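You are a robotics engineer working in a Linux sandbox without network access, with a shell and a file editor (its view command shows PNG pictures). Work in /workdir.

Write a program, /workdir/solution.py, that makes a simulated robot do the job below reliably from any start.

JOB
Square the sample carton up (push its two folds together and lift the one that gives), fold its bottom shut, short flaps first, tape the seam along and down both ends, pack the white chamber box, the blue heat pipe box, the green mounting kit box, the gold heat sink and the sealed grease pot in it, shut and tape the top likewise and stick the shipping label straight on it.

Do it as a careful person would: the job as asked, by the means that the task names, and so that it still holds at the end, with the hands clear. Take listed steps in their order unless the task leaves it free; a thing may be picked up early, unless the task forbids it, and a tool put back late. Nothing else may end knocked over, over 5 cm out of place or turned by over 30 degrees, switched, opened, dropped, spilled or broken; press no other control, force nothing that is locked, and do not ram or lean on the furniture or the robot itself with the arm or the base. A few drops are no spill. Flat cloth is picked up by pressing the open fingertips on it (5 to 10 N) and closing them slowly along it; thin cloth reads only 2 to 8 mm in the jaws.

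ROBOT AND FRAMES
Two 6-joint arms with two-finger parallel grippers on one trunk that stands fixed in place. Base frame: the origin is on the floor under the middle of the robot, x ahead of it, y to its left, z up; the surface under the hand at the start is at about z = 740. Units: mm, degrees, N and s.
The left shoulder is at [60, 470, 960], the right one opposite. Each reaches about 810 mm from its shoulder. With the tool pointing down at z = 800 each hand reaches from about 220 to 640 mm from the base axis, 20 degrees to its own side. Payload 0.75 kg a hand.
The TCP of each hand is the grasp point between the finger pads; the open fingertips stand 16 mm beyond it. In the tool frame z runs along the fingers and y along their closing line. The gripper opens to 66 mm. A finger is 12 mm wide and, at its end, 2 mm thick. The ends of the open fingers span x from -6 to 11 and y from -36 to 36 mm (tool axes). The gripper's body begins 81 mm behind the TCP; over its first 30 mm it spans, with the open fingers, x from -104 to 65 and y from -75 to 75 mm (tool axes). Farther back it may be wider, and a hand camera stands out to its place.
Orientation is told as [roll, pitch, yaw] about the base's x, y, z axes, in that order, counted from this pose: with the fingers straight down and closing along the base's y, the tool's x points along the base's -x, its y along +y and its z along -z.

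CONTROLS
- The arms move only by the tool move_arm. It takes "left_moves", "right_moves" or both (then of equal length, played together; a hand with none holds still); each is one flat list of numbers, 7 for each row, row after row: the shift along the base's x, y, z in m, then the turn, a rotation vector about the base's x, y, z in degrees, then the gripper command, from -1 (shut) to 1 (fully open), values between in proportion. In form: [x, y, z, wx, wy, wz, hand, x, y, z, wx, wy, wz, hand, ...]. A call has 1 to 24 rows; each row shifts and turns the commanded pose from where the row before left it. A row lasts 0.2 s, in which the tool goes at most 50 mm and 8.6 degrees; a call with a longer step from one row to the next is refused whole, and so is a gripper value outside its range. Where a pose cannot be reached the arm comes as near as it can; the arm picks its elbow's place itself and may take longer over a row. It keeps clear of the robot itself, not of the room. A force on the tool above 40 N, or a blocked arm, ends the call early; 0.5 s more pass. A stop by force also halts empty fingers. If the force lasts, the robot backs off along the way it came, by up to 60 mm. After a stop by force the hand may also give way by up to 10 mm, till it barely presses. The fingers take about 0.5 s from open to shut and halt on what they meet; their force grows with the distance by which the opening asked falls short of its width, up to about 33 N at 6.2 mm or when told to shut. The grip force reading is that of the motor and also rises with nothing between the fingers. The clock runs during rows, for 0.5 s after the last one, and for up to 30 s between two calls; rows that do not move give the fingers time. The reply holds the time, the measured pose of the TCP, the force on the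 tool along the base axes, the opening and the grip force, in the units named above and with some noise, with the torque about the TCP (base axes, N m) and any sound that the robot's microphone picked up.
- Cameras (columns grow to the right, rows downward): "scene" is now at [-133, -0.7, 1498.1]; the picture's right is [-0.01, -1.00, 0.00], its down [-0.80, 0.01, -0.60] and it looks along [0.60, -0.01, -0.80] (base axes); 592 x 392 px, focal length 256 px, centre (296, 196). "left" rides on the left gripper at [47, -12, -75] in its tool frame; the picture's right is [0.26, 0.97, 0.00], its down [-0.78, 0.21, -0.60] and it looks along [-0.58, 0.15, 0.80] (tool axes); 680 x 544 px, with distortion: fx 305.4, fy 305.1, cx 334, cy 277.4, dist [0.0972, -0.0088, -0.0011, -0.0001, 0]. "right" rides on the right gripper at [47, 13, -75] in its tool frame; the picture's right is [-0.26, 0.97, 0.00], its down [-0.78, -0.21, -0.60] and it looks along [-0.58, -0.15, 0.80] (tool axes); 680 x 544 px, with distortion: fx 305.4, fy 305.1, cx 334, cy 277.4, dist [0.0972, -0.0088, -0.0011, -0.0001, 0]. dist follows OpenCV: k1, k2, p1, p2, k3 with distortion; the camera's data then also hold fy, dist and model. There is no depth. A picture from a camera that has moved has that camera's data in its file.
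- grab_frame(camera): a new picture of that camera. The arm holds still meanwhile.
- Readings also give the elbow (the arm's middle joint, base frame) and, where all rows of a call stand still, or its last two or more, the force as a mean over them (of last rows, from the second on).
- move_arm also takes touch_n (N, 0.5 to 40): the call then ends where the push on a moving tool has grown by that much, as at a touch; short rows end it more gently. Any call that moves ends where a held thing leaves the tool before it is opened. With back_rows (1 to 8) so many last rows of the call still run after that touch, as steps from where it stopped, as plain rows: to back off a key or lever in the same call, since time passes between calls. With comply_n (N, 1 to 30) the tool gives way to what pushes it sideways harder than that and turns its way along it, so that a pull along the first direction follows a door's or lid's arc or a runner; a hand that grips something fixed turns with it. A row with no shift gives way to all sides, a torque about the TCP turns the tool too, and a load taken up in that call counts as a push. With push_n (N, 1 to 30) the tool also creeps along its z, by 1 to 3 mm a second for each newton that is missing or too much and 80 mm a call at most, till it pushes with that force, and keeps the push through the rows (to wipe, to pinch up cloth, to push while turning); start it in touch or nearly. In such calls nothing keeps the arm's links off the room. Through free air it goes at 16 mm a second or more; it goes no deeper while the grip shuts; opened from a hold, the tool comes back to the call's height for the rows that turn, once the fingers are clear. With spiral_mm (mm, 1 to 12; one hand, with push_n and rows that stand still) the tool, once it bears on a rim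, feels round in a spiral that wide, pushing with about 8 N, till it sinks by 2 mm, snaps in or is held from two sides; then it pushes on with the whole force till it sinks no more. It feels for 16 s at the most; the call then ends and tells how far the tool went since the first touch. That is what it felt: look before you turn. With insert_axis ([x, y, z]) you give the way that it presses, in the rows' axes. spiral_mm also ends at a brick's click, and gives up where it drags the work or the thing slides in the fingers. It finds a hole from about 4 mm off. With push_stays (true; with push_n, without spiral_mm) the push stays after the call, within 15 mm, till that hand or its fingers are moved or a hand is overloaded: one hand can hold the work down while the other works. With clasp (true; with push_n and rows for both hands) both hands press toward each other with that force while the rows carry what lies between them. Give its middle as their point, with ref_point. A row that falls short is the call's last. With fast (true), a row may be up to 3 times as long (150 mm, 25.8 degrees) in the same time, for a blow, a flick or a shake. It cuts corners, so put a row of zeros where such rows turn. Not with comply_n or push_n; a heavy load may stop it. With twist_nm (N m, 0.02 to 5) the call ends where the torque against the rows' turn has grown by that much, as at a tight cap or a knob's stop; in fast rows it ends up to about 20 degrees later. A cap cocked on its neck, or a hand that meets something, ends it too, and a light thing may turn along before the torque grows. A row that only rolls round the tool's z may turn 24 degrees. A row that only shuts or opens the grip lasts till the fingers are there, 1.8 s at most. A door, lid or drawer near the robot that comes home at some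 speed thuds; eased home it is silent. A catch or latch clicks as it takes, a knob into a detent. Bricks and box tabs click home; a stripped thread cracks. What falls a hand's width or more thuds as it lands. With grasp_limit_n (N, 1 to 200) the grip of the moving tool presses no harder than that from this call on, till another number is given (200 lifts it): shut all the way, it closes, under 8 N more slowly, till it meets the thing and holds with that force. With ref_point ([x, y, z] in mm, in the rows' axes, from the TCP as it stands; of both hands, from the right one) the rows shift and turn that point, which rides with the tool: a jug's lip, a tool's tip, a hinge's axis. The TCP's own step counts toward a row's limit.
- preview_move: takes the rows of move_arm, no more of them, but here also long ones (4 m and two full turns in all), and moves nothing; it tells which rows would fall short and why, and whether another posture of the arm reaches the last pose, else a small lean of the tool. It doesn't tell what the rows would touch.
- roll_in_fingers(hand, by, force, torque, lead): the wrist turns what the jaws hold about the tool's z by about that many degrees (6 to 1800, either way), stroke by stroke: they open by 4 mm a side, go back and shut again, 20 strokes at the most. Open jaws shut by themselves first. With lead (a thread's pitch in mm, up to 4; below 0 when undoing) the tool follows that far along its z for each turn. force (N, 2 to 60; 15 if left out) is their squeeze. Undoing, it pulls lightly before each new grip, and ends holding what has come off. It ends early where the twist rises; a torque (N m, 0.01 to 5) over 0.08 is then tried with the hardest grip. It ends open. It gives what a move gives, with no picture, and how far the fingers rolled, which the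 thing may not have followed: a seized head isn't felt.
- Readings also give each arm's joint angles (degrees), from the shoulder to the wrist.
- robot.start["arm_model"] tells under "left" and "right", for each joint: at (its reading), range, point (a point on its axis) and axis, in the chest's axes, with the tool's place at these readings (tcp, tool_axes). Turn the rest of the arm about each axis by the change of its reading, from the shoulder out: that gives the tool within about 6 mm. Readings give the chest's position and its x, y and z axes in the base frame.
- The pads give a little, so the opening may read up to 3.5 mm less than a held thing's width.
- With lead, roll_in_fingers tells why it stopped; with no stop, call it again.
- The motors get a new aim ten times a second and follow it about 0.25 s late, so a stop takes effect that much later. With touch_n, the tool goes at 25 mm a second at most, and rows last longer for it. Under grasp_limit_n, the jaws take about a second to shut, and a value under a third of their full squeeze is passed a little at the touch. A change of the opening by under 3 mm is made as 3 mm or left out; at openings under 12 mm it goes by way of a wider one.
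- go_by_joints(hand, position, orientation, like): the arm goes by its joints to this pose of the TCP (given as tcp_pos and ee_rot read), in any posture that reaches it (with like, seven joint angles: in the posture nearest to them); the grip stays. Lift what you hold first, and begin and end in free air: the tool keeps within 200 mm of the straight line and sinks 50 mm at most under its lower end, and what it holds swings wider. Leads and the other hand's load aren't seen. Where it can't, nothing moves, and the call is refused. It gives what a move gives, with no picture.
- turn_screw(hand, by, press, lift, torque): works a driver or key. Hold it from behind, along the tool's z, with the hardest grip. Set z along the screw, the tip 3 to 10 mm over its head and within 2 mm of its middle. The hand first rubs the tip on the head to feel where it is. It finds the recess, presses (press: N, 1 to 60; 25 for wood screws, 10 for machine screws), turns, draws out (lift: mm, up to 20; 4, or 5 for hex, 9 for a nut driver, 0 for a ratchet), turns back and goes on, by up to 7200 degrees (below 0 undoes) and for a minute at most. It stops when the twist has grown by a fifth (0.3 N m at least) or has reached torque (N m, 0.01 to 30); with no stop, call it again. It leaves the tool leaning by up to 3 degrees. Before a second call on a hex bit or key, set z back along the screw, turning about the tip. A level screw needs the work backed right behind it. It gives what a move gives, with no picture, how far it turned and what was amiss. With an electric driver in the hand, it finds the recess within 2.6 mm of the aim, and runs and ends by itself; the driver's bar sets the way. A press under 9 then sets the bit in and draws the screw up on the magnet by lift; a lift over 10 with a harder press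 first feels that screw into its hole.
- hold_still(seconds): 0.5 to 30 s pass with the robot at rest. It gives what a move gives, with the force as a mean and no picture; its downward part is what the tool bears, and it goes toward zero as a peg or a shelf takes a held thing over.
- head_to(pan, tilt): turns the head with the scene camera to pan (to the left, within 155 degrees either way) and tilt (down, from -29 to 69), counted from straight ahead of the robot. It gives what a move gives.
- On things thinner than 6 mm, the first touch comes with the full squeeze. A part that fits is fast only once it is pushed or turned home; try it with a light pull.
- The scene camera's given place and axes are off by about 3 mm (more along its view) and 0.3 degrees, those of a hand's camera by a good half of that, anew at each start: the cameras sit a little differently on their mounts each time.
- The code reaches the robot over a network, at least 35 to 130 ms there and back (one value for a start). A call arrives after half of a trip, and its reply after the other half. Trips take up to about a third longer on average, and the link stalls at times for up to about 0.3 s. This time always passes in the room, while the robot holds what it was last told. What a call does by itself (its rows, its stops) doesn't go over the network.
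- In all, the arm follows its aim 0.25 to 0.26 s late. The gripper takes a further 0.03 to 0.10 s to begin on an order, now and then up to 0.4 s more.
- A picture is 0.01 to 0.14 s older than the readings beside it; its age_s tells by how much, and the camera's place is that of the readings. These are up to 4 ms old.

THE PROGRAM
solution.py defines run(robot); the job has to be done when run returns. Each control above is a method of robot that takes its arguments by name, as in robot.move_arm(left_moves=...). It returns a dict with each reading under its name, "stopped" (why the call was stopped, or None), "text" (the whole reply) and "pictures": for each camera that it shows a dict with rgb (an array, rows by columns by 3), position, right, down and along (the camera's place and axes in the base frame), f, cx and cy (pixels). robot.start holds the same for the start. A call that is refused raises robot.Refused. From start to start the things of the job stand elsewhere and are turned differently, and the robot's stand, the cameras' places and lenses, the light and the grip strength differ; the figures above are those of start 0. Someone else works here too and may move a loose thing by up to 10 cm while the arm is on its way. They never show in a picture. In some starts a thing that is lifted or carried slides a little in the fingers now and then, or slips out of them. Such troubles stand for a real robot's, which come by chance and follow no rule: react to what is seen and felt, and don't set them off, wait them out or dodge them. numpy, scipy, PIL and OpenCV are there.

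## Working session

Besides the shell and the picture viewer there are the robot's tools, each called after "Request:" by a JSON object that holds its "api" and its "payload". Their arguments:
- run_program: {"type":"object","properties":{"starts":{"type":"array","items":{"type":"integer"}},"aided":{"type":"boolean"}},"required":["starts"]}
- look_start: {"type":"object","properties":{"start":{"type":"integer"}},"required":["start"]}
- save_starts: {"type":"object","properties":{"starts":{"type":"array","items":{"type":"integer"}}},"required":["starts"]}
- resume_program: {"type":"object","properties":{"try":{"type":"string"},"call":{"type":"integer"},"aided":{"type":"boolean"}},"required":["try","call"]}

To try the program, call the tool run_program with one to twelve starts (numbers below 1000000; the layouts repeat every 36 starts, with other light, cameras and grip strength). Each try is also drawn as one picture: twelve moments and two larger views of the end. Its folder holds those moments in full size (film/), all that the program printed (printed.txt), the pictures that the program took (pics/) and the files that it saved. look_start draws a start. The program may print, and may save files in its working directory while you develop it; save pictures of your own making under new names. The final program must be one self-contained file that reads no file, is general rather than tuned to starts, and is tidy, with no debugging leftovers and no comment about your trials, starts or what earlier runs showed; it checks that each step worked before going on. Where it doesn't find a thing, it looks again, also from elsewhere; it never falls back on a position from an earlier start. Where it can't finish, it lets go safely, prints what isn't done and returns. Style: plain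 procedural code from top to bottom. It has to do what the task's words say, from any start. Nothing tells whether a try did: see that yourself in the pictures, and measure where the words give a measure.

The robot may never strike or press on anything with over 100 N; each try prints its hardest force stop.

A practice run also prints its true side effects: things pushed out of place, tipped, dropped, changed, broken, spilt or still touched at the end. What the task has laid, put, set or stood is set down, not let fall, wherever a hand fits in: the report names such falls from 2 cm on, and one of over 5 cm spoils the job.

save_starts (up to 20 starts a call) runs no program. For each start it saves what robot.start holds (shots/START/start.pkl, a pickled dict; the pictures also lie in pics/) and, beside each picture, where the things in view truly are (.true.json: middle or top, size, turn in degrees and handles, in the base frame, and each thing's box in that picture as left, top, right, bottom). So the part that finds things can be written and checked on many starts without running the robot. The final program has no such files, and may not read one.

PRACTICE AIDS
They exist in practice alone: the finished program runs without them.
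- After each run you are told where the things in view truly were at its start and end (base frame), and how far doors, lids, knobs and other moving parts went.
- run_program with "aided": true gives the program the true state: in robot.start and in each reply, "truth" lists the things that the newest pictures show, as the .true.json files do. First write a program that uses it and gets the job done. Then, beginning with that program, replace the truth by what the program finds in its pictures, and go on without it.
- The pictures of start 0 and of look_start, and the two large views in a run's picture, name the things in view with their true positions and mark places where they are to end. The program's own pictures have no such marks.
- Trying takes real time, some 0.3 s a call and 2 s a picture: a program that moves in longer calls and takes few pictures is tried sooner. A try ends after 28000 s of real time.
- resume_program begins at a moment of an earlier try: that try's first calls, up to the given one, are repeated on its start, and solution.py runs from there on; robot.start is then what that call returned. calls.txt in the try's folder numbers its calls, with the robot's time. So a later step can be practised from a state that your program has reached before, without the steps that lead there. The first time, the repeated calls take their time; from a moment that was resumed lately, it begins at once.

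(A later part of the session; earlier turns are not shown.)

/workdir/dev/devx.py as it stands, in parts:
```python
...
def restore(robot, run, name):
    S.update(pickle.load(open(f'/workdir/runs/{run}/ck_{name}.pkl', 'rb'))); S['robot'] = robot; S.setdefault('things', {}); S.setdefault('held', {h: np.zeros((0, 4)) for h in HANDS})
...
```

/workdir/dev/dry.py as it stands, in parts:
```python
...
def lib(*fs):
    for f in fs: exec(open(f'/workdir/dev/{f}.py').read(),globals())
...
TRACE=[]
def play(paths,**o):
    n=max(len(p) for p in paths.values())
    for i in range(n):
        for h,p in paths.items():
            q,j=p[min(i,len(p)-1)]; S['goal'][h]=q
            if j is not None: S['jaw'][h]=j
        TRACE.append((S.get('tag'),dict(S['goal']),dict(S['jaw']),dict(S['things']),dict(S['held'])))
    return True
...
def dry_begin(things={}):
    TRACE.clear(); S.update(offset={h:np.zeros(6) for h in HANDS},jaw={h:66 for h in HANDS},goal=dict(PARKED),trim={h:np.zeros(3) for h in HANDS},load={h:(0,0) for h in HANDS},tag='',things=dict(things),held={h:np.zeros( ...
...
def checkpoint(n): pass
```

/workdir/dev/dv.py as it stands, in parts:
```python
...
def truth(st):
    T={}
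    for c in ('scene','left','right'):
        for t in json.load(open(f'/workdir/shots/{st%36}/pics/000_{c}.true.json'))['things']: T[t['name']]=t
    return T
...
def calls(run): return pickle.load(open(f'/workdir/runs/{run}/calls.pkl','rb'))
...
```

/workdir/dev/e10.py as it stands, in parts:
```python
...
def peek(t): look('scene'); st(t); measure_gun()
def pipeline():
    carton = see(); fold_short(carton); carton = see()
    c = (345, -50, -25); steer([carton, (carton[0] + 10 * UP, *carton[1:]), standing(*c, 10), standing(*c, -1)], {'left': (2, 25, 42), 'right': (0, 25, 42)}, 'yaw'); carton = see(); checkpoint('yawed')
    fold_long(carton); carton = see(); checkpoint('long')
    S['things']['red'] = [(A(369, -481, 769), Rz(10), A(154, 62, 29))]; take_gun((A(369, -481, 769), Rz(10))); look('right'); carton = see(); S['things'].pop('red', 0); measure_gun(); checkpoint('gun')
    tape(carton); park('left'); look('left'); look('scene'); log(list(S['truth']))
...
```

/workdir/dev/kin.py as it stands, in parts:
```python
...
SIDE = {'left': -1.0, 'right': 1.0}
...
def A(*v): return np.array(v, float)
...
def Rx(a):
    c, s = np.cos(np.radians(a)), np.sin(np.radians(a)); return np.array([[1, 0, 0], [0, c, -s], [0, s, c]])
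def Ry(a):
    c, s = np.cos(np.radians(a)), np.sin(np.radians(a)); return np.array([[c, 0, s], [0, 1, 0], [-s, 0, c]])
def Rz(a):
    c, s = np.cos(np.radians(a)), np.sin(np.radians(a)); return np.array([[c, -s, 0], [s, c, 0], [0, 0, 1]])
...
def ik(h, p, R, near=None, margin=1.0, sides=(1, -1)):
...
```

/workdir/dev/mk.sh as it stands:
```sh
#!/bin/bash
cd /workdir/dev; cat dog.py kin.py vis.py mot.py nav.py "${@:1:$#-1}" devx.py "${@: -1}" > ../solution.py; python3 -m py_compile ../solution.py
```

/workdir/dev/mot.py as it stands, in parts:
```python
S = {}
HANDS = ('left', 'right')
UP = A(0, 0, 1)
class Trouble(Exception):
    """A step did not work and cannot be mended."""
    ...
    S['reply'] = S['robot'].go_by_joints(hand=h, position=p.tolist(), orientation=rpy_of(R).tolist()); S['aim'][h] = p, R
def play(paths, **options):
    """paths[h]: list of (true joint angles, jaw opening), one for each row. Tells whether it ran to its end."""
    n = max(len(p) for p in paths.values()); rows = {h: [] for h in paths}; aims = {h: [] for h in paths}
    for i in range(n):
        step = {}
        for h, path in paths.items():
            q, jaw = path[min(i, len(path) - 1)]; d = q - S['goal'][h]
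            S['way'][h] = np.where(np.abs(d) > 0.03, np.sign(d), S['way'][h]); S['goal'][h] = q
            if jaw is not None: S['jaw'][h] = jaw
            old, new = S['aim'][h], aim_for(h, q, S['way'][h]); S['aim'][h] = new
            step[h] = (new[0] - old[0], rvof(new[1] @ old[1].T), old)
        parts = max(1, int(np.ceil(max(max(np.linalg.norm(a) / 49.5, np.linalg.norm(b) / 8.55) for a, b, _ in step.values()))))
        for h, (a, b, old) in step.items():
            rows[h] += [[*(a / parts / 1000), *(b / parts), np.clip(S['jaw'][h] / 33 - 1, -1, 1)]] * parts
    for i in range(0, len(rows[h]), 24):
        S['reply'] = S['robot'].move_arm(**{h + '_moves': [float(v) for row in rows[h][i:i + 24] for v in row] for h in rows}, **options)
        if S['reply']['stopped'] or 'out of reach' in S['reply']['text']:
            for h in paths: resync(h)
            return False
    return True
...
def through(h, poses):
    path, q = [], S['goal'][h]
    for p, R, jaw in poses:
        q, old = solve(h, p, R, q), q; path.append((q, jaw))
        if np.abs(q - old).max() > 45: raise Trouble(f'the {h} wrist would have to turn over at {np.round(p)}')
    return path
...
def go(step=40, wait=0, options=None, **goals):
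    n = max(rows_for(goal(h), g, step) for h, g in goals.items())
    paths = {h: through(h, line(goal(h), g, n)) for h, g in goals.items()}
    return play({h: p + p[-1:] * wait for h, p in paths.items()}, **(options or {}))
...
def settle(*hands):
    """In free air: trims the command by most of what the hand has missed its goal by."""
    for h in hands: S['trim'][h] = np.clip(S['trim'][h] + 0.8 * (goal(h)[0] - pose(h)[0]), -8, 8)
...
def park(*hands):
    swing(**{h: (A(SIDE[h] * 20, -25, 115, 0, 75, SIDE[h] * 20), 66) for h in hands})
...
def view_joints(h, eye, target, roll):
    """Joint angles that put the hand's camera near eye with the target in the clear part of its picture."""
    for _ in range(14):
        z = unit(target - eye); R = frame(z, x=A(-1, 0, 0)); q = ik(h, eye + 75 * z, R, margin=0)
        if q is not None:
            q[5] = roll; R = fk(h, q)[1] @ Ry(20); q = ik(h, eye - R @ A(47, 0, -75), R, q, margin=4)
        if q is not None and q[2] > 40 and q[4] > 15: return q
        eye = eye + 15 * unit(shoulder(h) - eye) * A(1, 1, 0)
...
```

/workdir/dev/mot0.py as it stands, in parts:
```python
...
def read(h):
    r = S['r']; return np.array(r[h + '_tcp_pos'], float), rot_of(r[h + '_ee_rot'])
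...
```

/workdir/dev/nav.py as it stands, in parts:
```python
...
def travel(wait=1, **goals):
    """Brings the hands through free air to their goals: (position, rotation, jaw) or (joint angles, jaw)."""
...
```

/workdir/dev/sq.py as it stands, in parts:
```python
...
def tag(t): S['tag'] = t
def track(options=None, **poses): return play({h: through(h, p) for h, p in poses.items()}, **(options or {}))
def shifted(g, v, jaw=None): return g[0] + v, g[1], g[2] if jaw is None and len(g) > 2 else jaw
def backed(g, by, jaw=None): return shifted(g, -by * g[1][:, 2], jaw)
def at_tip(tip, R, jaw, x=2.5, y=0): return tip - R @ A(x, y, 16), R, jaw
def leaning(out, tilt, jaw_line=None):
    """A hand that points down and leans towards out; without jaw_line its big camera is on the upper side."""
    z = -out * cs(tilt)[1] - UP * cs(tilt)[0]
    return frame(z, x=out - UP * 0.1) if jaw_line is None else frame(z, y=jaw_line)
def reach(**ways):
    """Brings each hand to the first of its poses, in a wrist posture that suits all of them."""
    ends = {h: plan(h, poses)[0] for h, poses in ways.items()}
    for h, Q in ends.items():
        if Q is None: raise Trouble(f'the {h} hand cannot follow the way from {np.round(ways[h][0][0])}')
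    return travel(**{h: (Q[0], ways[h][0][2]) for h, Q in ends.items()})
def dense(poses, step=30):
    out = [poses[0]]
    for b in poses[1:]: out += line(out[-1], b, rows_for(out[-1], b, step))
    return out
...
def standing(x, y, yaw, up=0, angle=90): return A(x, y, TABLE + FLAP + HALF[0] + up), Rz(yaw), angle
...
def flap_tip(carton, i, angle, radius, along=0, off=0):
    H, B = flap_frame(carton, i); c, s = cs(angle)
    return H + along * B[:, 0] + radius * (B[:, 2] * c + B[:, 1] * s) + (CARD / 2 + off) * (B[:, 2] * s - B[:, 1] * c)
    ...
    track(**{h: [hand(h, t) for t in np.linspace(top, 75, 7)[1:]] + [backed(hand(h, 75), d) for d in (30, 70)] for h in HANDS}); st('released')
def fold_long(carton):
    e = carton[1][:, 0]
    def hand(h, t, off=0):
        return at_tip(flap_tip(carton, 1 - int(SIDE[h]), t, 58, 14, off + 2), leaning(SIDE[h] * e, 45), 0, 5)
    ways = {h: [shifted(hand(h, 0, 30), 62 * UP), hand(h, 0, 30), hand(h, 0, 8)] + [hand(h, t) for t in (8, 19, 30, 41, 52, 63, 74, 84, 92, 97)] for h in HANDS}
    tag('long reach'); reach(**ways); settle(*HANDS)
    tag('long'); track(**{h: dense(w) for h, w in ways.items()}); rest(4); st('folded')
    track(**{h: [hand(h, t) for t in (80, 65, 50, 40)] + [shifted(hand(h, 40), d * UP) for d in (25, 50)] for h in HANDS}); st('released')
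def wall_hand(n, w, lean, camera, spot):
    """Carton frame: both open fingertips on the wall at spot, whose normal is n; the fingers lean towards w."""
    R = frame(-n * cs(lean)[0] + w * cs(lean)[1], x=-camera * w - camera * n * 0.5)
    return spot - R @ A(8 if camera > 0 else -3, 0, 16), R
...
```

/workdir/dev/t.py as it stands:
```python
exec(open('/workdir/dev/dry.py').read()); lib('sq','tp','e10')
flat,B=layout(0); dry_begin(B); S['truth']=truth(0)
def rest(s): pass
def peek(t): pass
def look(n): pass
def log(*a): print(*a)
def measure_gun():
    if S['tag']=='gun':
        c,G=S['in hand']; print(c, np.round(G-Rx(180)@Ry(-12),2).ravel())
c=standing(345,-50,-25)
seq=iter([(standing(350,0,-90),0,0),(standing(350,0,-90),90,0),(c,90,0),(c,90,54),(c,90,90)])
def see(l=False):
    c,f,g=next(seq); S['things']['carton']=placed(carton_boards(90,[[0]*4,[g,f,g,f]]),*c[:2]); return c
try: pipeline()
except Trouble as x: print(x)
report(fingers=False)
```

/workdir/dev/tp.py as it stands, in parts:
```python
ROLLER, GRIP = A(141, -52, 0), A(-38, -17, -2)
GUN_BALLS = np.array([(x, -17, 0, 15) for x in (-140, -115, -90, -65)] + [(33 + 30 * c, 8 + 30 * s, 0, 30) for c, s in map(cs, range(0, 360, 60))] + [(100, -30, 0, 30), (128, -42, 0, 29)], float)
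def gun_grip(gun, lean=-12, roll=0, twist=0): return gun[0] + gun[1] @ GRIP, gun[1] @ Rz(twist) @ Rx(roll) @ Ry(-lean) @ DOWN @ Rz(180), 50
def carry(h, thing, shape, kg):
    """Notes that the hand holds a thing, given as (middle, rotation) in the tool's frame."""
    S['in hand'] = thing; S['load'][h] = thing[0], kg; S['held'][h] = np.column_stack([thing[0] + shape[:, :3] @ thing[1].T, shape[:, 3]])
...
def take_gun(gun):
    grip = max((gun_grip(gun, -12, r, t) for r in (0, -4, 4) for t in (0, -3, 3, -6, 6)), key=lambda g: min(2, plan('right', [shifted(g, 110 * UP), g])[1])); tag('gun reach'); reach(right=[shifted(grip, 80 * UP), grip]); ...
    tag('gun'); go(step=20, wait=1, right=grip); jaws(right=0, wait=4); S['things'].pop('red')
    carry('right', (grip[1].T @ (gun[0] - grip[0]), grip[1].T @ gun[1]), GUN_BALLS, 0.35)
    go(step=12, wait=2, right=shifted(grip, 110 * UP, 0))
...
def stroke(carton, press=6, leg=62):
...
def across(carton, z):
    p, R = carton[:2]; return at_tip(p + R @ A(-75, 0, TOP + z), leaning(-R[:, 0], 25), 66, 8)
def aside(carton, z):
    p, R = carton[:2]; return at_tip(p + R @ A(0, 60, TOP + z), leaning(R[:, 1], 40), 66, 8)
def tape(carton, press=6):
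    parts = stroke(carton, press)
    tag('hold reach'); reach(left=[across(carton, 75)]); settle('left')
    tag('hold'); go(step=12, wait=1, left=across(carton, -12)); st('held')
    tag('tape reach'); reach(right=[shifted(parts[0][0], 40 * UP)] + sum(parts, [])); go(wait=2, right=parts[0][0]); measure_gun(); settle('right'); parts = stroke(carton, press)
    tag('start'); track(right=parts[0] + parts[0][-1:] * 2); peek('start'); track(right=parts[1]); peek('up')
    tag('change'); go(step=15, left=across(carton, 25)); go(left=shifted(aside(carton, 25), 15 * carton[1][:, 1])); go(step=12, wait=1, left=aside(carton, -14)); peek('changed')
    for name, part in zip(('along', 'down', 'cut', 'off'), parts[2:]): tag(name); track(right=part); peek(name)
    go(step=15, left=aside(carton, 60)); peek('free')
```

View /workdir/start0/pics/000_scene.png

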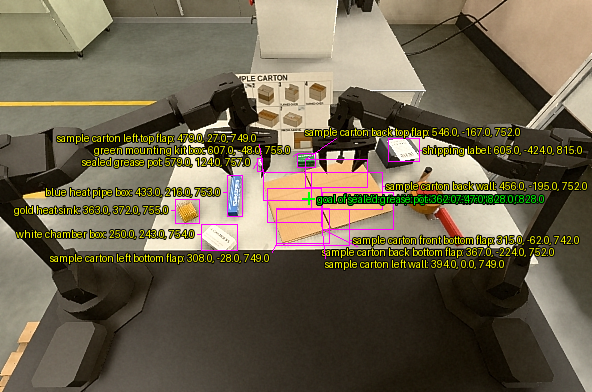

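```bash
cd /workdir/dev && cat > t2.py <<'EOF'
exec(open('/workdir/dev/dv.py').read())
C=calls('016_start108')
for i,(n,kw,r,st) in enumerate(C):
    k=i+26
    if k in (54,55,56,57,59,65):
        print(k,n,r.get('time_s'),r.get('right_tcp_pos'),r.get('right_ee_rot'),r.get('right_force'),r.get('right_ft_torque'),r.get('right_joint angles'))
        if 'right_moves' in kw:
            m=np.array(kw['right_moves']).reshape(-1,7); m[:,:3]*=1000; print(m.round(1)[:8])
        g=[t for t in r.get('truth',[]) if 'gun' in t['name']]; print(g)
EOF
python3 t2.py; ls ../runs/016_start108/ ../runs/016_start108/film ../runs/016_start108/pics; cat ../runs/016_start108/calls.txt | tail -20
```

```text
54 go_by_joints 109.6 [632.6, -435.4, 1117.4] [83.1, 8.7, -81.1] [-9.8, -0.8, -3.3] [-0.24, 0.21, -0.18] [0.0, 7.4, 0.0, 103.9, -35.3, -17.5, 131.6]
[{'name': 'red tape gun', 'centre': [629.0, -383.0, 1100.0], 'size': [307.0, 125.0, 58.0], 'yaw': 96.0, 'tilt': 82, 'foot_top_z': [1019.0, 1182.0], 'handles': [[641.0, -477.0, 1108.0]]}]
55 move_arm 113.7 [604.6, -110.8, 1093.8] [80.4, -74.1, -0.6] [-16.6, -4.8, -4.6] [0.07, 0.03, -0.28] [17.7, 40.3, 0.0, 58.7, -88.3, -62.4, 96.8]
[[ 0.   0.   0.   0.   0.   0.  -1. ]
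 [ 2.8 14.5 14.2 -3.5 -5.1  3.9 -1. ]
 [ 8.4 22.4  7.9 -5.  -3.8  4.  -1. ]
 [ 6.5 23.2  6.4 -4.9 -3.9  4.  -1. ]
 [ 4.6 23.7  4.8 -4.8 -4.   4.  -1. ]
 [ 2.7 24.1  3.2 -4.7 -4.1  4.  -1. ]
 [ 0.9 24.2  1.6 -4.5 -4.1  4.  -1. ]
 [-0.8 24.1 -0.1 -4.4 -4.2  4.1 -1. ]]
[{'name': 'red tape gun', 'centre': [615.0, -107.0, 1039.0], 'size': [307.0, 125.0, 58.0], 'yaw': 173.0, 'tilt': 89, 'foot_top_z': [875.0, 1204.0], 'handles': [[621.0, -107.0, 1134.0]]}]
56 move_arm 115.1 [604.1, -111.2, 1052.7] [82.4, -73.9, -2.7] [1.0, 0.2, 0.0] [-0.19, -0.01, -0.25] [17.7, 42.4, 0.0, 63.4, -84.2, -62.9, 89.3]
[[ -0.1  -0.3 -24.9   0.3   1.1  -0.2  -1. ]
 [  0.4  -0.1 -19.7   0.1  -0.   -0.1  -1. ]
 [  0.    0.    0.    0.    0.    0.   -1. ]
 [  0.    0.    0.    0.    0.    0.   -1. ]]
[{'name': 'red tape gun', 'centre': [613.0, -107.0, 997.0], 'size': [307.0, 125.0, 58.0], 'yaw': 171.0, 'tilt': 89, 'foot_top_z': [833.0, 1162.0], 'handles': [[620.0, -107.0, 1092.0]]}]
57 move_arm 116.3 [589.4, -105.7, 1007.1] [75.4, -69.5, 3.4] [-10.8, -2.8, -3.6] [-0.05, -0.03, -0.26] [18.8, 42.2, 0.0, 70.8, -83.0, -61.2, 86.3]
[[-13.4   0.2  39.1   0.8  -2.6  -0.6  -1. ]
 [-19.1   4.   -1.6   0.    0.1  -0.1  -1. ]
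 [-12.4   2.6  -1.    0.    0.1  -0.1  -1. ]
 [ -5.7   1.2  -0.5   0.    0.   -0.   -1. ]
 [ -5.7   1.2  -0.5   0.    0.   -0.   -1. ]
 [  0.    0.    0.    0.    0.    0.   -1. ]
 [  0.    0.    0.    0.    0.    0.   -1. ]]
[{'name': 'red tape gun', 'centre': [594.0, -104.0, 951.0], 'size': [307.0, 125.0, 58.0], 'yaw': 180.0, 'tilt': 86, 'foot_top_z': [784.0, 1118.0], 'handles': [[608.0, -100.0, 1045.0]]}]
59 move_arm 117.7 [572.3, -102.0, 976.5] [73.0, -67.7, 5.2] [-11.0, -3.2, -1.9] [-0.06, 0.01, -0.27] [20.0, 41.7, 0.0, 77.3, -80.2, -60.3, 81.5]
[[-21.9   2.9  37.4   1.7  -2.8  -0.2  -1. ]
 [-21.9   2.9  37.4   1.7  -2.8  -0.2  -1. ]
 [  0.2   0.5  14.3  -0.1  -0.7   0.2  -1. ]
 [ -0.6  -0.2   8.9  -0.    0.    0.   -1. ]
 [ -0.6  -0.2   8.9  -0.    0.    0.   -1. ]
 [ -0.6  -0.2   8.9  -0.    0.    0.   -1. ]
 [-13.8   2.    1.8  -0.6  -2.8  -0.4  -1. ]
 [-15.6   3.1   3.9  -0.7  -3.6  -0.3  -1. ]]
[{'name': 'red tape gun', 'centre': [576.0, -101.0, 920.0], 'size': [307.0, 125.0, 58.0], 'yaw': -177.0, 'tilt': 85, 'foot_top_z': [753.0, 1088.0], 'handles': [[591.0, -96.0, 1014.0]]}]
65 move_arm 125.1 [528.9, -97.9, 941.4] [57.2, -70.6, 20.0] [-8.2, -3.4, -2.2] [-0.1, -0.06, -0.28] [22.6, 37.5, 0.0, 90.5, -76.6, -57.1, 67.7]
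[[-31.1   5.2  30.3  -0.   -5.5  -0.1  -1. ]
 [-31.1   5.2  30.3  -0.   -5.5  -0.1  -1. ]
 [-31.1   5.2  30.3  -0.   -5.5  -0.1  -1. ]
 [-31.1   5.2  30.3  -0.   -5.5  -0.1  -1. ]
 [-31.1   5.2  30.3  -0.   -5.5  -0.1  -1. ]
 [-28.    5.8  -2.1  -0.9  -4.2  -0.3  -1. ]
 [-27.8   5.8  -3.1  -0.9  -4.2  -0.3  -1. ]
 [-27.6   5.7  -4.1  -0.9  -4.2  -0.3  -1. ]]
[{'name': 'red tape gun', 'centre': [534.0, -103.0, 887.0], 'size': [307.0, 125.0, 58.0], 'yaw': -155.0, 'tilt': 79, 'foot_top_z': [720.0, 1054.0], 'handles': [[544.0, -87.0, 980.0]]}]
../runs/016_start108/:
calls.pkl
calls.txt
ck_gun.pkl
ck_long.pkl
ck_yawed.pkl
film
film.png
log.txt
pics
printed.txt
solution.py

../runs/016_start108/film:
00_43s.png
01_44s.png
02_60s.png
03_66s.png
04_72s.png
05_84s.png
06_89s.png
07_101s.png
08_108s.png
09_116s.png
10_124s.png
11_125s.png

../runs/016_start108/pics:
035_scene.json
035_scene.png
036_scene.json
036_scene.png
043_scene.json
043_scene.png
052_scene.json
052_scene.png
058_scene.json
058_scene.png
067_right.json
067_right.png
068_scene.json
068_scene.png
078_scene.json
078_scene.png
080_scene.json
080_scene.png
084_scene.json
084_scene.png
086_scene.json
086_scene.png
47 97.8 s move_arm
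48 100.6 s move_arm
49 100.7 s grab_frame
50 100.9 s grab_frame
51 102.5 s move_arm
52 104.9 s move_arm
53 108.2 s move_arm
54 109.6 s go_by_joints
55 113.7 s move_arm
56 115.1 s move_arm
57 116.3 s move_arm
58 116.4 s grab_frame
59 117.7 s move_arm
60 117.8 s grab_frame
61 119.0 s move_arm
62 122.0 s move_arm
63 123.7 s move_arm
64 123.8 s grab_frame
65 125.1 s move_arm
66 125.2 s grab_frame
```

```bash
cd /workdir/dev && cat > t2.py <<'EOF'
exec(open('/workdir/dev/dv.py').read())
for n,t in truth(0).items(): print({k:v for k,v in t.items() if k not in('box',)})
EOF
python3 t2.py | cut -c1-260; cat ../runs/016_start108/printed.txt | head -30
```

```text
{'name': 'sample carton', 'centre': [404.0, -34.0, 742.0], 'size': [240.0, 101.0, 4.0], 'yaw': -72.0, 'tilt': 0, 'foot_top_z': [740.0, 743.0]}
{'name': 'white chamber box', 'centre': [250.0, 243.0, 754.0], 'size': [100.0, 56.0, 28.0], 'yaw': -126.0, 'tilt': 0, 'foot_top_z': [740.0, 768.0]}
{'name': 'sample carton inside', 'top': [362.0, -47.0, 828.0], 'size': [228.0, 158.0], 'yaw': -72.0}
{'name': 'blue heat pipe box', 'centre': [433.0, 216.0, 753.0], 'size': [170.0, 34.0, 26.0], 'yaw': -177.0, 'tilt': 0, 'foot_top_z': [740.0, 766.0]}
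{'name': 'green mounting kit box', 'centre': [607.0, -48.0, 755.0], 'size': [70.0, 45.0, 30.0], 'yaw': -88.0, 'tilt': 0, 'foot_top_z': [740.0, 770.0]}
{'name': 'gold heat sink', 'centre': [363.0, 372.0, 755.0], 'size': [70.0, 50.0, 30.0], 'yaw': -146.0, 'tilt': 0, 'foot_top_z': [740.0, 770.0]}
{'name': 'sealed grease pot', 'centre': [579.0, 124.0, 757.0], 'size': [43.0, 43.0, 34.0], 'yaw': -157.0, 'tilt': 0, 'foot_top_z': [740.0, 774.0]}
{'name': 'shipping label', 'centre': [605.0, -424.0, 815.0], 'size': [76.0, 114.0, 0.0], 'yaw': -77.0, 'tilt': 0, 'foot_top_z': [814.0, 816.0]}
{'name': 'sample carton front bottom flap', 'centre': [315.0, -62.0, 742.0], 'handles': [[270.0, -36.0, 742.0]], 'moves': 'turns', 'axis': [-0.31, 0.95, 0.0], 'pivot': [356.0, -49.0, 742.0], 'now': 0.0, 'shut_open': [90.0, 0.0]}
{'name': 'sample carton back bottom flap', 'centre': [367.0, -224.0, 752.0], 'handles': [[346.0, -272.0, 752.0]], 'moves': 'turns', 'axis': [0.31, -0.95, 0.0], 'pivot': [408.0, -211.0, 752.0], 'now': 0.0, 'shut_open': [90.0, 0.0]}
{'name': 'sample carton left bottom flap', 'centre': [308.0, -28.0, 749.0], 'handles': [[283.0, -64.0, 750.0]], 'moves': 'turns', 'axis': [0.31, -0.95, 0.03], 'pivot': [349.0, -15.0, 749.0], 'now': 0.0, 'shut_open': [90.0, 0.0]}
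{'name': 'sample carton back wall', 'centre': [456.0, -195.0, 752.0], 'moves': 'turns', 'axis': [-0.95, -0.31, 0.0], 'pivot': [493.0, -310.0, 750.0], 'now': 178.0, 'shut_open': [90.0, 0.0]}
{'name': 'sample carton left wall', 'centre': [394.0, 0.0, 749.0], 'moves': 'turns', 'axis': [-0.95, -0.31, 0.0], 'pivot': [420.0, -81.0, 750.0], 'now': 2.0, 'shut_open': [90.0, 0.0]}
{'name': 'sample carton front top flap', 'centre': [494.0, -5.0, 742.0], 'handles': [[527.0, 6.0, 742.0]], 'moves': 'turns', 'axis': [0.31, -0.95, 0.0], 'pivot': [453.0, -18.0, 742.0], 'now': 0.0, 'shut_open': [90.0, 0.0]}
{'name': 'sample carton left top flap', 'centre': [479.0, 27.0, 749.0], 'handles': [[512.0, 38.0, 749.0]], 'moves': 'turns', 'axis': [-0.31, 0.95, -0.03], 'pivot': [438.0, 14.0, 749.0], 'now': 0.0, 'shut_open': [90.0, 0.0]}
{'name': 'sample carton back top flap', 'centre': [546.0, -167.0, 752.0], 'handles': [[579.0, -156.0, 752.0]], 'moves': 'turns', 'axis': [-0.31, 0.95, 0.0], 'pivot': [505.0, -180.0, 752.0], 'now': 0.0, 'shut_open': [90.0, 0.0]}
TROUBLE the right wrist would have to turn over at [  76.    0. 1040.]
```

View /workdir/runs/016_start108/film/09_116s.png

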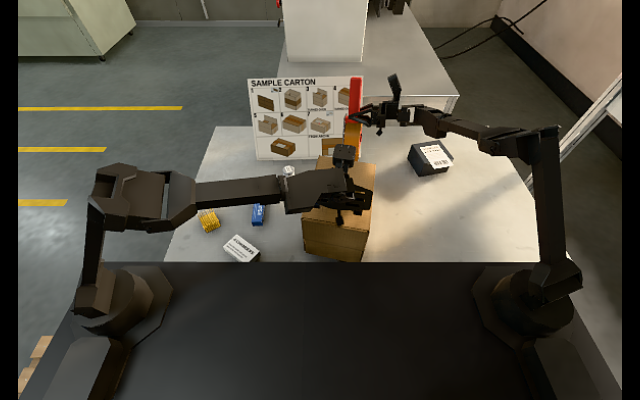

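```bash
cd /workdir/dev && python3 - <<'EOF'
import re
s=open('mot.py').read()
s=s.replace("def play(paths, **options):","def play(paths, pace=49.5, **options):")
s=s.replace("max(np.linalg.norm(a) / 49.5, np.linalg.norm(b) / 8.55)","max(np.linalg.norm(a) / pace, np.linalg.norm(b) / min(8.55, pace / 2.5))")
open('mot.py','w').write(s)
s=open('sq.py').read()
s=s.replace("def track(options=None, **poses): return play({h: through(h, p) for h, p in poses.items()}, **(options or {}))","""def track(pace=49.5, **poses):
    if not play({h: through(h, p) for h, p in poses.items()}, pace): raise Trouble('a move was stopped: ' + str(S['reply']['stopped']))""")
a=s.index("def fold_long"); b=s.index("def wall_hand")
s=s[:a]+'''def fold_long(carton):
    a = carton[1][:, 1]
    def hand(h, t, off=0):
        return at_tip(flap_tip(carton, 1 + int(-SIDE[h]), t, np.interp(t, (0, 90), (58, 50)), 0, off), leaning(-SIDE[h] * a, np.interp(t, (0, 90), (56, 50))), 0, np.interp(t, (35, 60), (-3, 8)))
    ways = {h: [shifted(hand(h, 0, 25), 50 * UP), hand(h, 0, 25), hand(h, 0, 8)] + [hand(h, t) for t in (8, 19, 30, 41, 52, 63, 74, 84, 92, 97)] for h in HANDS}
    tag('long reach'); reach(**ways); settle(*HANDS)
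    tag('long'); track(**{h: dense(w) for h, w in ways.items()}); rest(4); st('folded')
    track(**{h: [hand(h, t) for t in (80, 65, 50, 40)] + [backed(hand(h, 40), d) for d in (25, 50)] for h in HANDS}); st('released')
'''+s[b:]
open('sq.py','w').write(s)
s=open('tp.py').read()
s=s.replace("A(-38, -17, -2)","A(-48, -17, -2)").replace("gun_grip(gun, -12, r, t)","gun_grip(gun, -14, r, t)")
a=s.index("def tape(")
s=s[:a]+'''def tape(carton, press=6):
    parts = stroke(carton, press)
    tag('hold reach'); reach(left=[across(carton, 75)]); settle('left')
    tag('hold'); go(step=12, wait=1, left=across(carton, -10)); st('held')
    tag('tape reach'); reach(right=[shifted(parts[0][0], 40 * UP)] + sum(parts, [])); track(12, right=[shifted(parts[0][0], -8 * UP)] + parts[0][:1] * 3); measure_gun(); settle('right'); parts = stroke(carton, press); checkpoint('ready')
    tag('start'); track(10, right=parts[0] + parts[0][-1:] * 2); peek('start'); track(10, right=parts[1]); peek('up')
    tag('change'); go(step=15, left=across(carton, 25)); go(left=shifted(aside(carton, 25), 15 * carton[1][:, 1])); go(step=12, wait=1, left=aside(carton, -14)); peek('changed')
    for name, part in zip(('along', 'down', 'cut', 'off'), parts[2:]): tag(name); track(12, right=part); peek(name)
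    go(step=15, left=aside(carton, 60)); peek('free')
'''
open('tp.py','w').write(s)
s=open('e10.py').read()
a=s.index("def pipeline")
s=s[:a]+'''def inspect(carton):
    p, R = carton[:2]
    for eye, at in (((-40, 170, 260), (0, 0, 50)), ((110, 200, 160), (100, 0, 30))):
        q = view_joints('left', p + R @ A(*eye), p + R @ A(*at), 0)
        if q is not None: travel(left=(q, 66)); look('left')
def pipeline():
    carton = see(); fold_long(carton); carton = see(); checkpoint('long')
    S['things']['red'] = [(A(369, -481, 769), Rz(10), A(154, 62, 29))]; take_gun((A(369, -481, 769), Rz(10))); look('right'); carton = see(); S['things'].pop('red', 0); measure_gun(); checkpoint('gun')
    tape(carton); inspect(see()); park('left'); look('scene'); log(list(S['truth']))
def main(robot):
    restore(robot, '016_start108', 'yawed'); pipeline()
'''
open('e11.py','w').write(s)
s=open('t.py').read()
s=s.replace("'e10'","'e11'").replace("[(standing(350,0,-90),0,0),(standing(350,0,-90),90,0),(c,90,0),(c,90,54),(c,90,90)]","[(c,90,0),(c,90,54),(c,90,90),(c,90,90)]")
open('t.py','w').write(s)
s=open('dry.py').read()
s=s.replace("def play(paths,**o):","def play(paths,pace=0,**o):")
open('dry.py','w').write(s)
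EOF
python3 t.py
```

```text
[ 46.09 -17.   -13.55] [-0.01  0.   -0.03  0.    0.    0.   -0.03 -0.    0.01]
['sample carton', 'white chamber box', 'sample carton inside', 'blue heat pipe box', 'green mounting kit box', 'gold heat sink', 'sealed grease pot', 'shipping label', 'sample carton front bottom flap', 'sample carton back bottom flap', 'sample carton left bottom flap', 'sample carton back wall', 'sample carton left wall', 'sample carton front top flap', 'sample carton left top flap', 'sample carton back top flap']
long reach n18 | l [-32 26 73 -57 79 94] q5>75 q3>73 dq7 carton 125 robot 190 | r [44 -22 133 50 23 -60] q5>23 q3>116 dq6 carton 125 robot 208 gap 227
long       n20 | l [-35 28 75 -55 74 95] q5>64 q3>73 dq4 carton 3 robot 178 | r [46 -15 132 54 19 -64] q5>12 q3>124 dq17 carton 3 robot 142 gap 59
gun reach  n35 | l [-35 28 75 -55 74 95] q5>74 q3>75 dq0 carton 132 robot 188 | r [-5 7 127 -4 59 167] q5>19 q3>127 dq7 red 104 carton 124 gap 185
gun        n21 | l [-35 28 75 -55 74 95] q5>74 q3>75 dq0 carton 132 robot 188 | r [-5 3 125 -4 65 167] q5>44 q3>125 dq4 table 82 robot 86 gap 455
hold reach n16 | l [-73 24 68 19 72 -51] q5>72 q3>66 dq10 carton 132 robot 188 | r [-5 3 125 -4 65 167] q5>65 q3>125 dq0 robot 170 table 192 gap 373
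hold       n9 | l [-73 26 80 22 58 -57] q5>58 q3>68 dq2 carton 59 robot 147 | r [-5 3 125 -4 65 167] q5>65 q3>125 dq0 robot 170 table 192 gap 361
tape reach n30 | l [-73 26 80 22 58 -57] q5>58 q3>80 dq0 carton 59 robot 147 | r [19 30 95 -47 -64 52] q5>12 q3>94 dq26 carton 100 feeder 134 gap 199
start      n17 | l [-73 26 80 22 58 -57] q5>58 q3>80 dq0 carton 59 robot 147 | r [34 10 114 -38 -57 28] q5>57 q3>95 dq6 carton 71 feeder 174 gap 79
change     n20 | l [-43 34 73 -42 65 88] q5>43 q3>71 dq15 carton 59 robot 147 | r [34 10 114 -38 -57 28] q5>57 q3>114 dq0 carton 108 robot 207 gap 49
along      n14 | l [-43 34 73 -42 65 88] q5>65 q3>73 dq0 carton 63 robot 179 | r [90 12 121 17 -51 -73] q5>50 q3>114 dq8 robot 87 carton 87 gap 15
down       n7 | l [-43 34 73 -42 65 88] q5>65 q3>73 dq0 carton 63 robot 179 | r [93 25 121 17 -63 -76] q5>51 q3>120 dq4 robot 54 carton 83 gap 78
cut        n4 | l [-43 34 73 -42 65 88] q5>65 q3>73 dq0 carton 63 robot 179 | r [85 17 125 12 -63 -51] q5>63 q3>121 dq7 robot 54 carton 61 gap 83
off        n38 | l [-20 -25 115 0 75 -20] q5>65 q3>41 dq8 carton 63 robot 147 | r [92 10 117 23 -50 -62] q5>50 q3>117 dq8 carton 61 robot 92 gap 83
```

```bash
cd /workdir/dev && sed -i 's/leaning(-SIDE\[h\] \* a, np.interp(t, (0, 90), (56, 50)))/leaning(-SIDE[h] * a, np.interp(t, (0, 90), (48, 42)) - 8 * SIDE[h])/' sq.py && python3 t.py | grep -E "^long" && ./mk.sh sq.py tp.py e11.py
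```

```text
long reach n18 | l [-32 26 73 -57 79 94] q5>75 q3>73 dq7 carton 125 robot 190 | r [47 -17 120 18 40 -28] q5>40 q3>115 dq5 carton 126 robot 212 gap 227
long       n20 | l [-35 28 75 -55 74 95] q5>64 q3>73 dq4 carton 3 robot 178 | r [49 -9 115 15 38 -25] q5>29 q3>110 dq5 carton -6 robot 168 gap 49
```

Request:
{"api": "resume_program", "payload": {"try": "016_start108", "call": 38, "aided": true}}

```text
start 108: the program ran to its end; ended at 132 s after 27 calls; force stops 0; side effects: sample carton back bottom is still touched; sample gun is still touched; picture: runs/017_start108/film.png
truly, at the start (base frame, mm): sample carton middle [404.0, -34.0, 742.0], turned -72.0 degrees; white chamber box middle [250.0, 243.0, 754.0], turned -126.0 degrees; sample carton inside top [362.0, -47.0, 828.0], turned -72.0 degrees; blue heat pipe box middle [433.0, 216.0, 753.0], turned -177.0 degrees; green mounting kit box middle [607.0, -48.0, 755.0], turned -88.0 degrees; gold heat sink middle [363.0, 372.0, 755.0], turned -146.0 degrees; sealed grease pot middle [579.0, 124.0, 757.0], turned -157.0 degrees; shipping label middle [605.0, -424.0, 815.0], turned -77.0 degrees; sample carton back bottom flap middle [367.0, -224.0, 752.0], turned to 0.0 degrees (shut 90.0, open 0.0); sample carton front bottom flap middle [315.0, -62.0, 742.0], turned to 0.0 degrees (shut 90.0, open 0.0); sample carton left bottom flap middle [308.0, -28.0, 749.0], turned to 0.0 degrees (shut 90.0, open 0.0); sample carton back wall middle [456.0, -195.0, 752.0], turned to 178.0 degrees (shut 90.0, open 0.0); sample carton left wall middle [394.0, 0.0, 749.0], turned to 2.0 degrees (shut 90.0, open 0.0); sample carton back top flap middle [546.0, -167.0, 752.0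], turned to 0.0 degrees (shut 90.0, open 0.0); sample carton front top flap middle [494.0, -5.0, 742.0], turned to 0.0 degrees (shut 90.0, open 0.0); sample carton left top flap middle [479.0, 27.0, 749.0], turned to 0.0 degrees (shut 90.0, open 0.0)
truly, at the end (base frame, mm): sample carton middle [310.0, -137.0, 876.0], turned -25.0 degrees; white chamber box middle [250.0, 243.0, 754.0], turned -126.0 degrees; sample carton inside top [346.0, -58.0, 921.0], turned -25.0 degrees; blue heat pipe box middle [433.0, 216.0, 753.0], turned -177.0 degrees; green mounting kit box middle [607.0, -48.0, 755.0], turned -88.0 degrees; gold heat sink middle [363.0, 372.0, 755.0], turned -146.0 degrees; sealed grease pot middle [579.0, 124.0, 757.0], turned -157.0 degrees; shipping label middle [605.0, -424.0, 815.0], turned -77.0 degrees; sample carton back bottom flap middle [365.0, -18.0, 927.0], turned to 90.0 degrees (shut 90.0, open 0.0); sample carton back wall middle [383.0, 21.0, 876.0], turned to 90.2 degrees (shut 90.0, open 0.0); red tape gun middle [459.0, -107.0, 1085.0], turned -25.0 degrees; sample carton left bottom flap middle [275.0, -25.0, 923.0], turned to 89.8 degrees (shut 90.0, open 0.0); sample carton front bottom flap middle [328.0, -98.0, 927.0], turned to 89.9 degrees (shut 90.0, open 0.0); sample carton left wall middle [236.0, -7.0, 876.0], turned to 89.8 degrees (shut 90.0, open 0.0); sample carton back top flap middle [384.0, 24.0, 783.0], turned to -3.6 degrees (shut 90.0, open 0.0); sample carton left top flap middle [236.0, -7.0, 786.0], turned to -0.0 degrees (shut 90.0, open 0.0)
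truly, parts that move: sample carton back bottom flap turns from 90 (shut) to 0 (open) degrees: 0 at the start, -0.9 to 90.3 on the way, 90 at the end; sample carton front bottom flap turns from 90 (shut) to 0 (open) degrees: 0 at the start, -0.9 to 90.3 on the way, 89.9 at the end; sample carton left bottom flap turns from 90 (shut) to 0 (open) degrees: 0 at the start, 0 to 149.4 on the way, 89.8 at the end; sample carton back wall turns from 90 (shut) to 0 (open) degrees: 178 at the start, 89 to 178 on the way, 90.2 at the end; sample carton left wall turns from 90 (shut) to 0 (open) degrees: 2 at the start, 2 to 91 on the way, 89.8 at the end; sample carton back top flap turns from 90 (shut) to 0 (open) degrees: 0 at the start, -3.6 to 0.8 on the way, -3.6 at the end; sample carton front top flap turns from 90 (shut) to 0 (open) degrees: 0 at the start, 0 to 1.9 on the way, 1.1 at the end; sample carton left top flap turns from 90 (shut) to 0 (open) degrees: 0 at the start, 0 to 0 on the way, -0 at the end
TROUBLE the right wrist would have to turn over at [ 302.  -30. 1119.]
```

```bash
cd /workdir; cat runs/017_start108/log.txt | cut -c1-230; ls runs/017_start108/pics | grep png
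```

```text
[39] see ang 90.8 C [313 -131 876] -25 90 [87.9 88.5 0.4 0.1] l [-2 -1 2] [-1 2 -6] r [1 -1 3] [1 2 -6]
[42] folded ang 90.4 C [313 -130 876] -25 90 [90 90 90.3 90.3] l [-1 -2 7] [0 0 8] r [2 2 7] [1 -2 12]
[43] released ang 90 C [312 -132 876] -25 90 [88.1 88.7 51.7 51.2] l [-1 0 1] [-2 0 -6] r [1 0 -2] [6 7 0]
[44] see ang 90 C [312 -132 876] -25 90 [88.1 88.7 51.7 51.2] l [-1 0 1] [-2 0 -6] r [1 0 -2] [6 7 0]
[44] CHECKPOINT long 017_start108 44
[51] see ang 90 C [312 -132 876] -25 90 [88.1 88.7 51.7 51.2] l [0 1 7] [3 -2 -3] r [2 -1 0] [2 -1 -11]
[51] gun 13.18 -0.65 [54 -15 8] grip [-54 -15 -5] 21.7
[51] CHECKPOINT gun 017_start108 51
[53] held ang 90 C [313 -131 876] -25 90 [89.6 89.6 87.6 88.4] l [-1 -4 13] [1 -5 14] r [4 -1 2] [2 0 -9]
[57] gun 13.62 0.36 [51 -27 9] grip [-52 -27 -4] 21.7
[57] CHECKPOINT ready 017_start108 57
[59] start ang 89.9 C [313 -130 876] -25 90 [90 None 90.2 90.3] l [-1 -3 11] [-1 -1 12] r [3 -3 -1] [14 2 -6]
[59] gun 13.89 0.13 [50 -27 10] grip [-51 -27 -3] 21.7
[60] TEXT heard: rip
[61] up ang 89.9 C [313 -130 876] -25 90 [90 None 90.3 90.3] l [-1 -3 11] [0 0 11] r [1 -1 7] [11 6 0]
[61] gun 13.44 0.41 [52 -27 10] grip [-53 -27 -2] 21.7
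[65] changed ang 89.8 C [310 -137 876] -25 90 [89.8 None 89.9 90] l [0 -2 15] [3 1 14] r [0 -1 8] [7 4 -2]
[65] gun 13.43 0.59 [51 -27 10] grip [-53 -27 -2] 21.7
[65] TROUBLE the right wrist would have to turn over at [ 302.  -30. 1119.]
053_scene.png
054_scene.png
061_scene.png
069_right.png
070_scene.png
080_scene.png
082_scene.png
086_scene.png
```

```bash
cd /workdir && python3 - <<'EOF'
import cv2,numpy as np
P='runs/017_start108/pics/'
a=[cv2.resize(cv2.imread(P+f)[60:260,200:440],None,fx=3,fy=3,interpolation=cv2.INTER_CUBIC) for f in ('082_scene.png','086_scene.png')]
r=cv2.imread(P+'069_right.png'); r=cv2.resize(r,(750,600))
cv2.imwrite('v/a.png',np.hstack(a+[r]))
EOF
```

```text
(no output)
```

View /workdir/v/a.png

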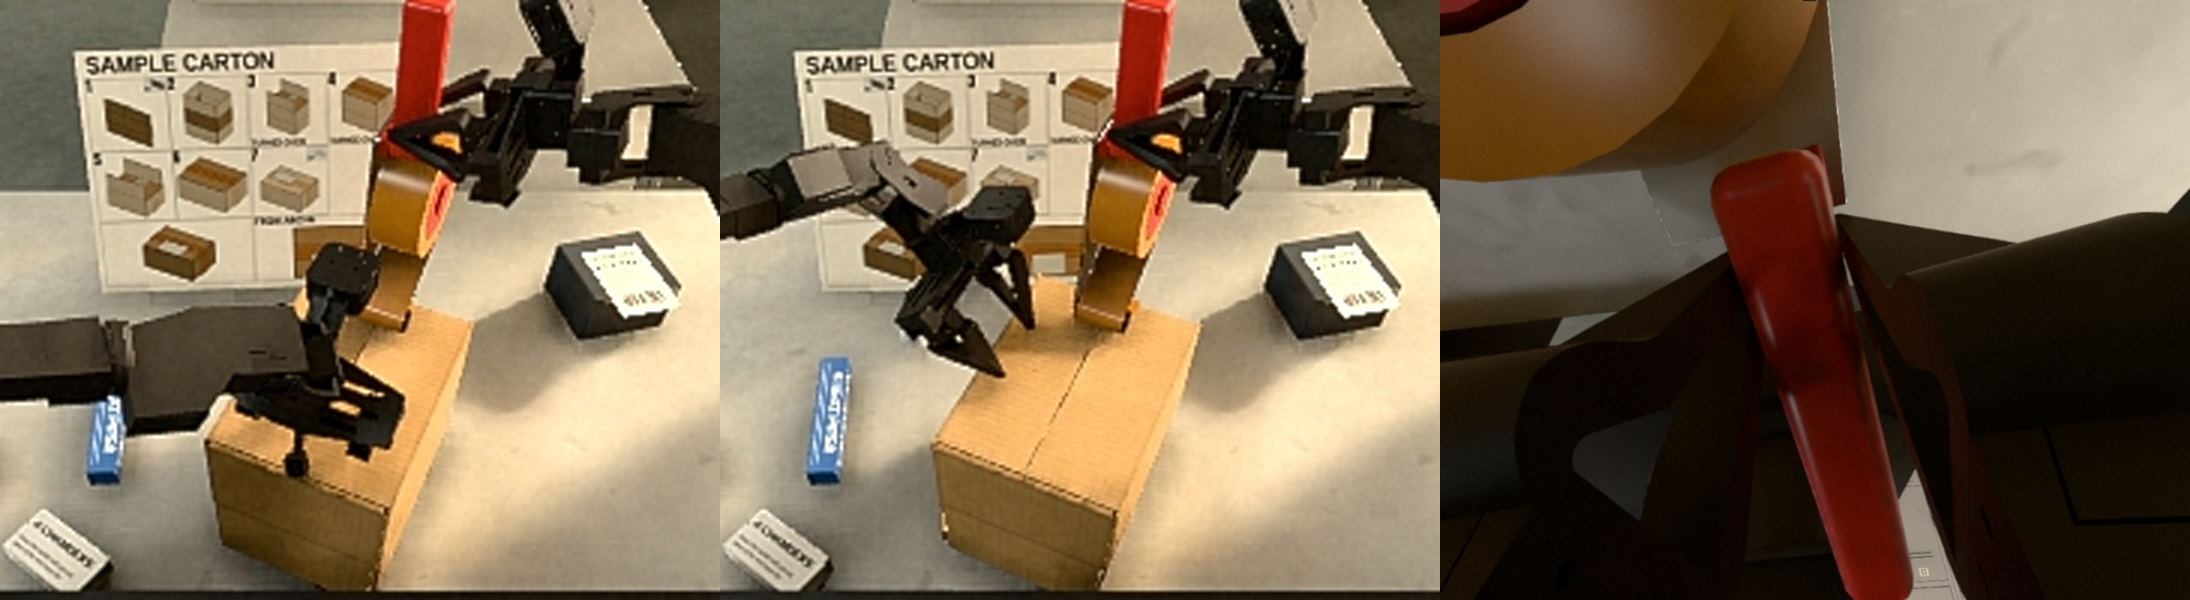

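```bash
cd /workdir/dev && cat > t2.py <<'EOF'
exec(open('/workdir/dev/dry.py').read()); lib('sq','tp')
dry_begin({})
for c in (standing(345,-50,-25),):
  for piv in (-14,0,13.5,25):
    G=Rx(180)@Ry(piv); cc=G@-A(-51,-17,-3)
    carry('right',(cc,G),GUN_BALLS,0.35)
    P=sum(stroke(c),[])
    print(piv)
    for g in P[::4]: 
        q=ik('right',g[0],g[1],sides=[-1]); print('  ',g[0].round(), None if q is None else q.round())
EOF
python3 t2.py
```

```text
-14
   [ 576. -154. 1062.] [ 19.  30.  95. -47. -63.  53.]
   [ 535. -135. 1062.] [ 23.  26. 103. -42. -64.  47.]
   [ 535. -135. 1098.] [ 23.  22. 102. -44. -60.  51.]
   [ 484. -112. 1126.] [ 28.  14. 108. -43. -57.  39.]
   [ 388.  -67. 1131.] [ 41.   6. 118. -33. -54.  15.]
   [ 281.  -17. 1119.] [ 59.   2. 124. -17. -50. -17.]
   [ 179.   30. 1090.] [ 77.   6. 125.   2. -50. -51.]
   [ 101.   67. 1062.] [ 91.  12. 120.  17. -51. -73.]
   [  84.   75. 1015.] [ 93.  19. 120.  18. -57. -78.]
   [ 95.  70. 994.] [ 91.  23. 121.  16. -62. -70.]
   [ 130.   53. 1034.] [ 87.  17. 124.  14. -62. -52.]
0
   [ 576. -154. 1062.] [ 17.  26.  91. -67. -53.  69.]
   [ 535. -135. 1062.] [ 21.  21. 100. -61. -52.  63.]
   [ 535. -135. 1098.] [ 21.  18.  98. -66. -49.  69.]
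   [ 484. -112. 1126.] [ 28.  10. 104. -62. -43.  57.]
   [ 388.  -67. 1131.] [ 42.  -0. 116. -44. -34.  27.]
   [ 281.  -17. 1119.] [ 63.  -3. 122.  -3. -29. -27.]
   [ 179.   30. 1090.] [ 84.   2. 121.  31. -38. -74.]
   [ 101.   67. 1062.] [ 97.  12. 115.  46. -47. -95.]
   [  84.   75. 1015.] [ 99.  19. 115.  44. -54. -96.]
   [ 95.  70. 994.] [ 98.  21. 117.  41. -56. -86.]
   [ 130.   53. 1034.] [ 92.  13. 121.  37. -50. -68.]
13.5
   [ 576. -154. 1062.] [ 17.  25.  84. -91. -50.  90.]
   [ 535. -135. 1062.] [ 21.  19.  94. -86. -46.  85.]
   [ 535. -135. 1098.] [ 21.  17.  90. -92. -46.  94.]
   [ 484. -112. 1126.] [ 28.   8.  97. -93. -37.  86.]
   [ 388.  -67. 1131.] [ 44.  -3. 110. -81. -18.  64.]
   [ 281.  -17. 1119.] [ 68.  -6. 116.  48. -13. -76.]
   [ 179.   30. 1090.] [  89.    2.  115.   67.  -37. -105.]
   [ 101.   67. 1062.] [ 102.   13.  107.   72.  -51. -116.]
   [  84.   75. 1015.] [ 104.   21.  107.   68.  -57. -114.]
   [ 95.  70. 994.] [ 102.   22.  110.   65.  -56. -104.]
   [ 130.   53. 1034.] [ 96.  12. 114.  65. -45. -92.]
25
   [ 576. -154. 1062.] [  17.   26.   75. -112.  -53.  109.]
   [ 535. -135. 1062.] [  21.   20.   85. -109.  -48.  107.]
   [ 535. -135. 1098.] [  21.   18.   80. -114.  -50.  114.]
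   [ 484. -112. 1126.] [  29.    8.   89. -121.  -40.  113.]
   [ 388.  -67. 1131.] [  46.   -3.  102. -142.  -20.  125.]
   [ 281.  -17. 1119.] [  71.   -5.  109.  115.  -20. -142.]
   [ 179.   30. 1090.] [  92.    5.  107.   92.  -44. -127.]
   [ 101.   67. 1062.] [ 104.   17.   98.   90.  -59. -131.]
   [  84.   75. 1015.] [ 106.   24.   98.   85.  -63. -127.]
   [ 95.  70. 994.] [ 105.   24.  102.   84.  -60. -118.]
   [ 130.   53. 1034.] [  99.   13.  106.   89.  -47. -113.]
```

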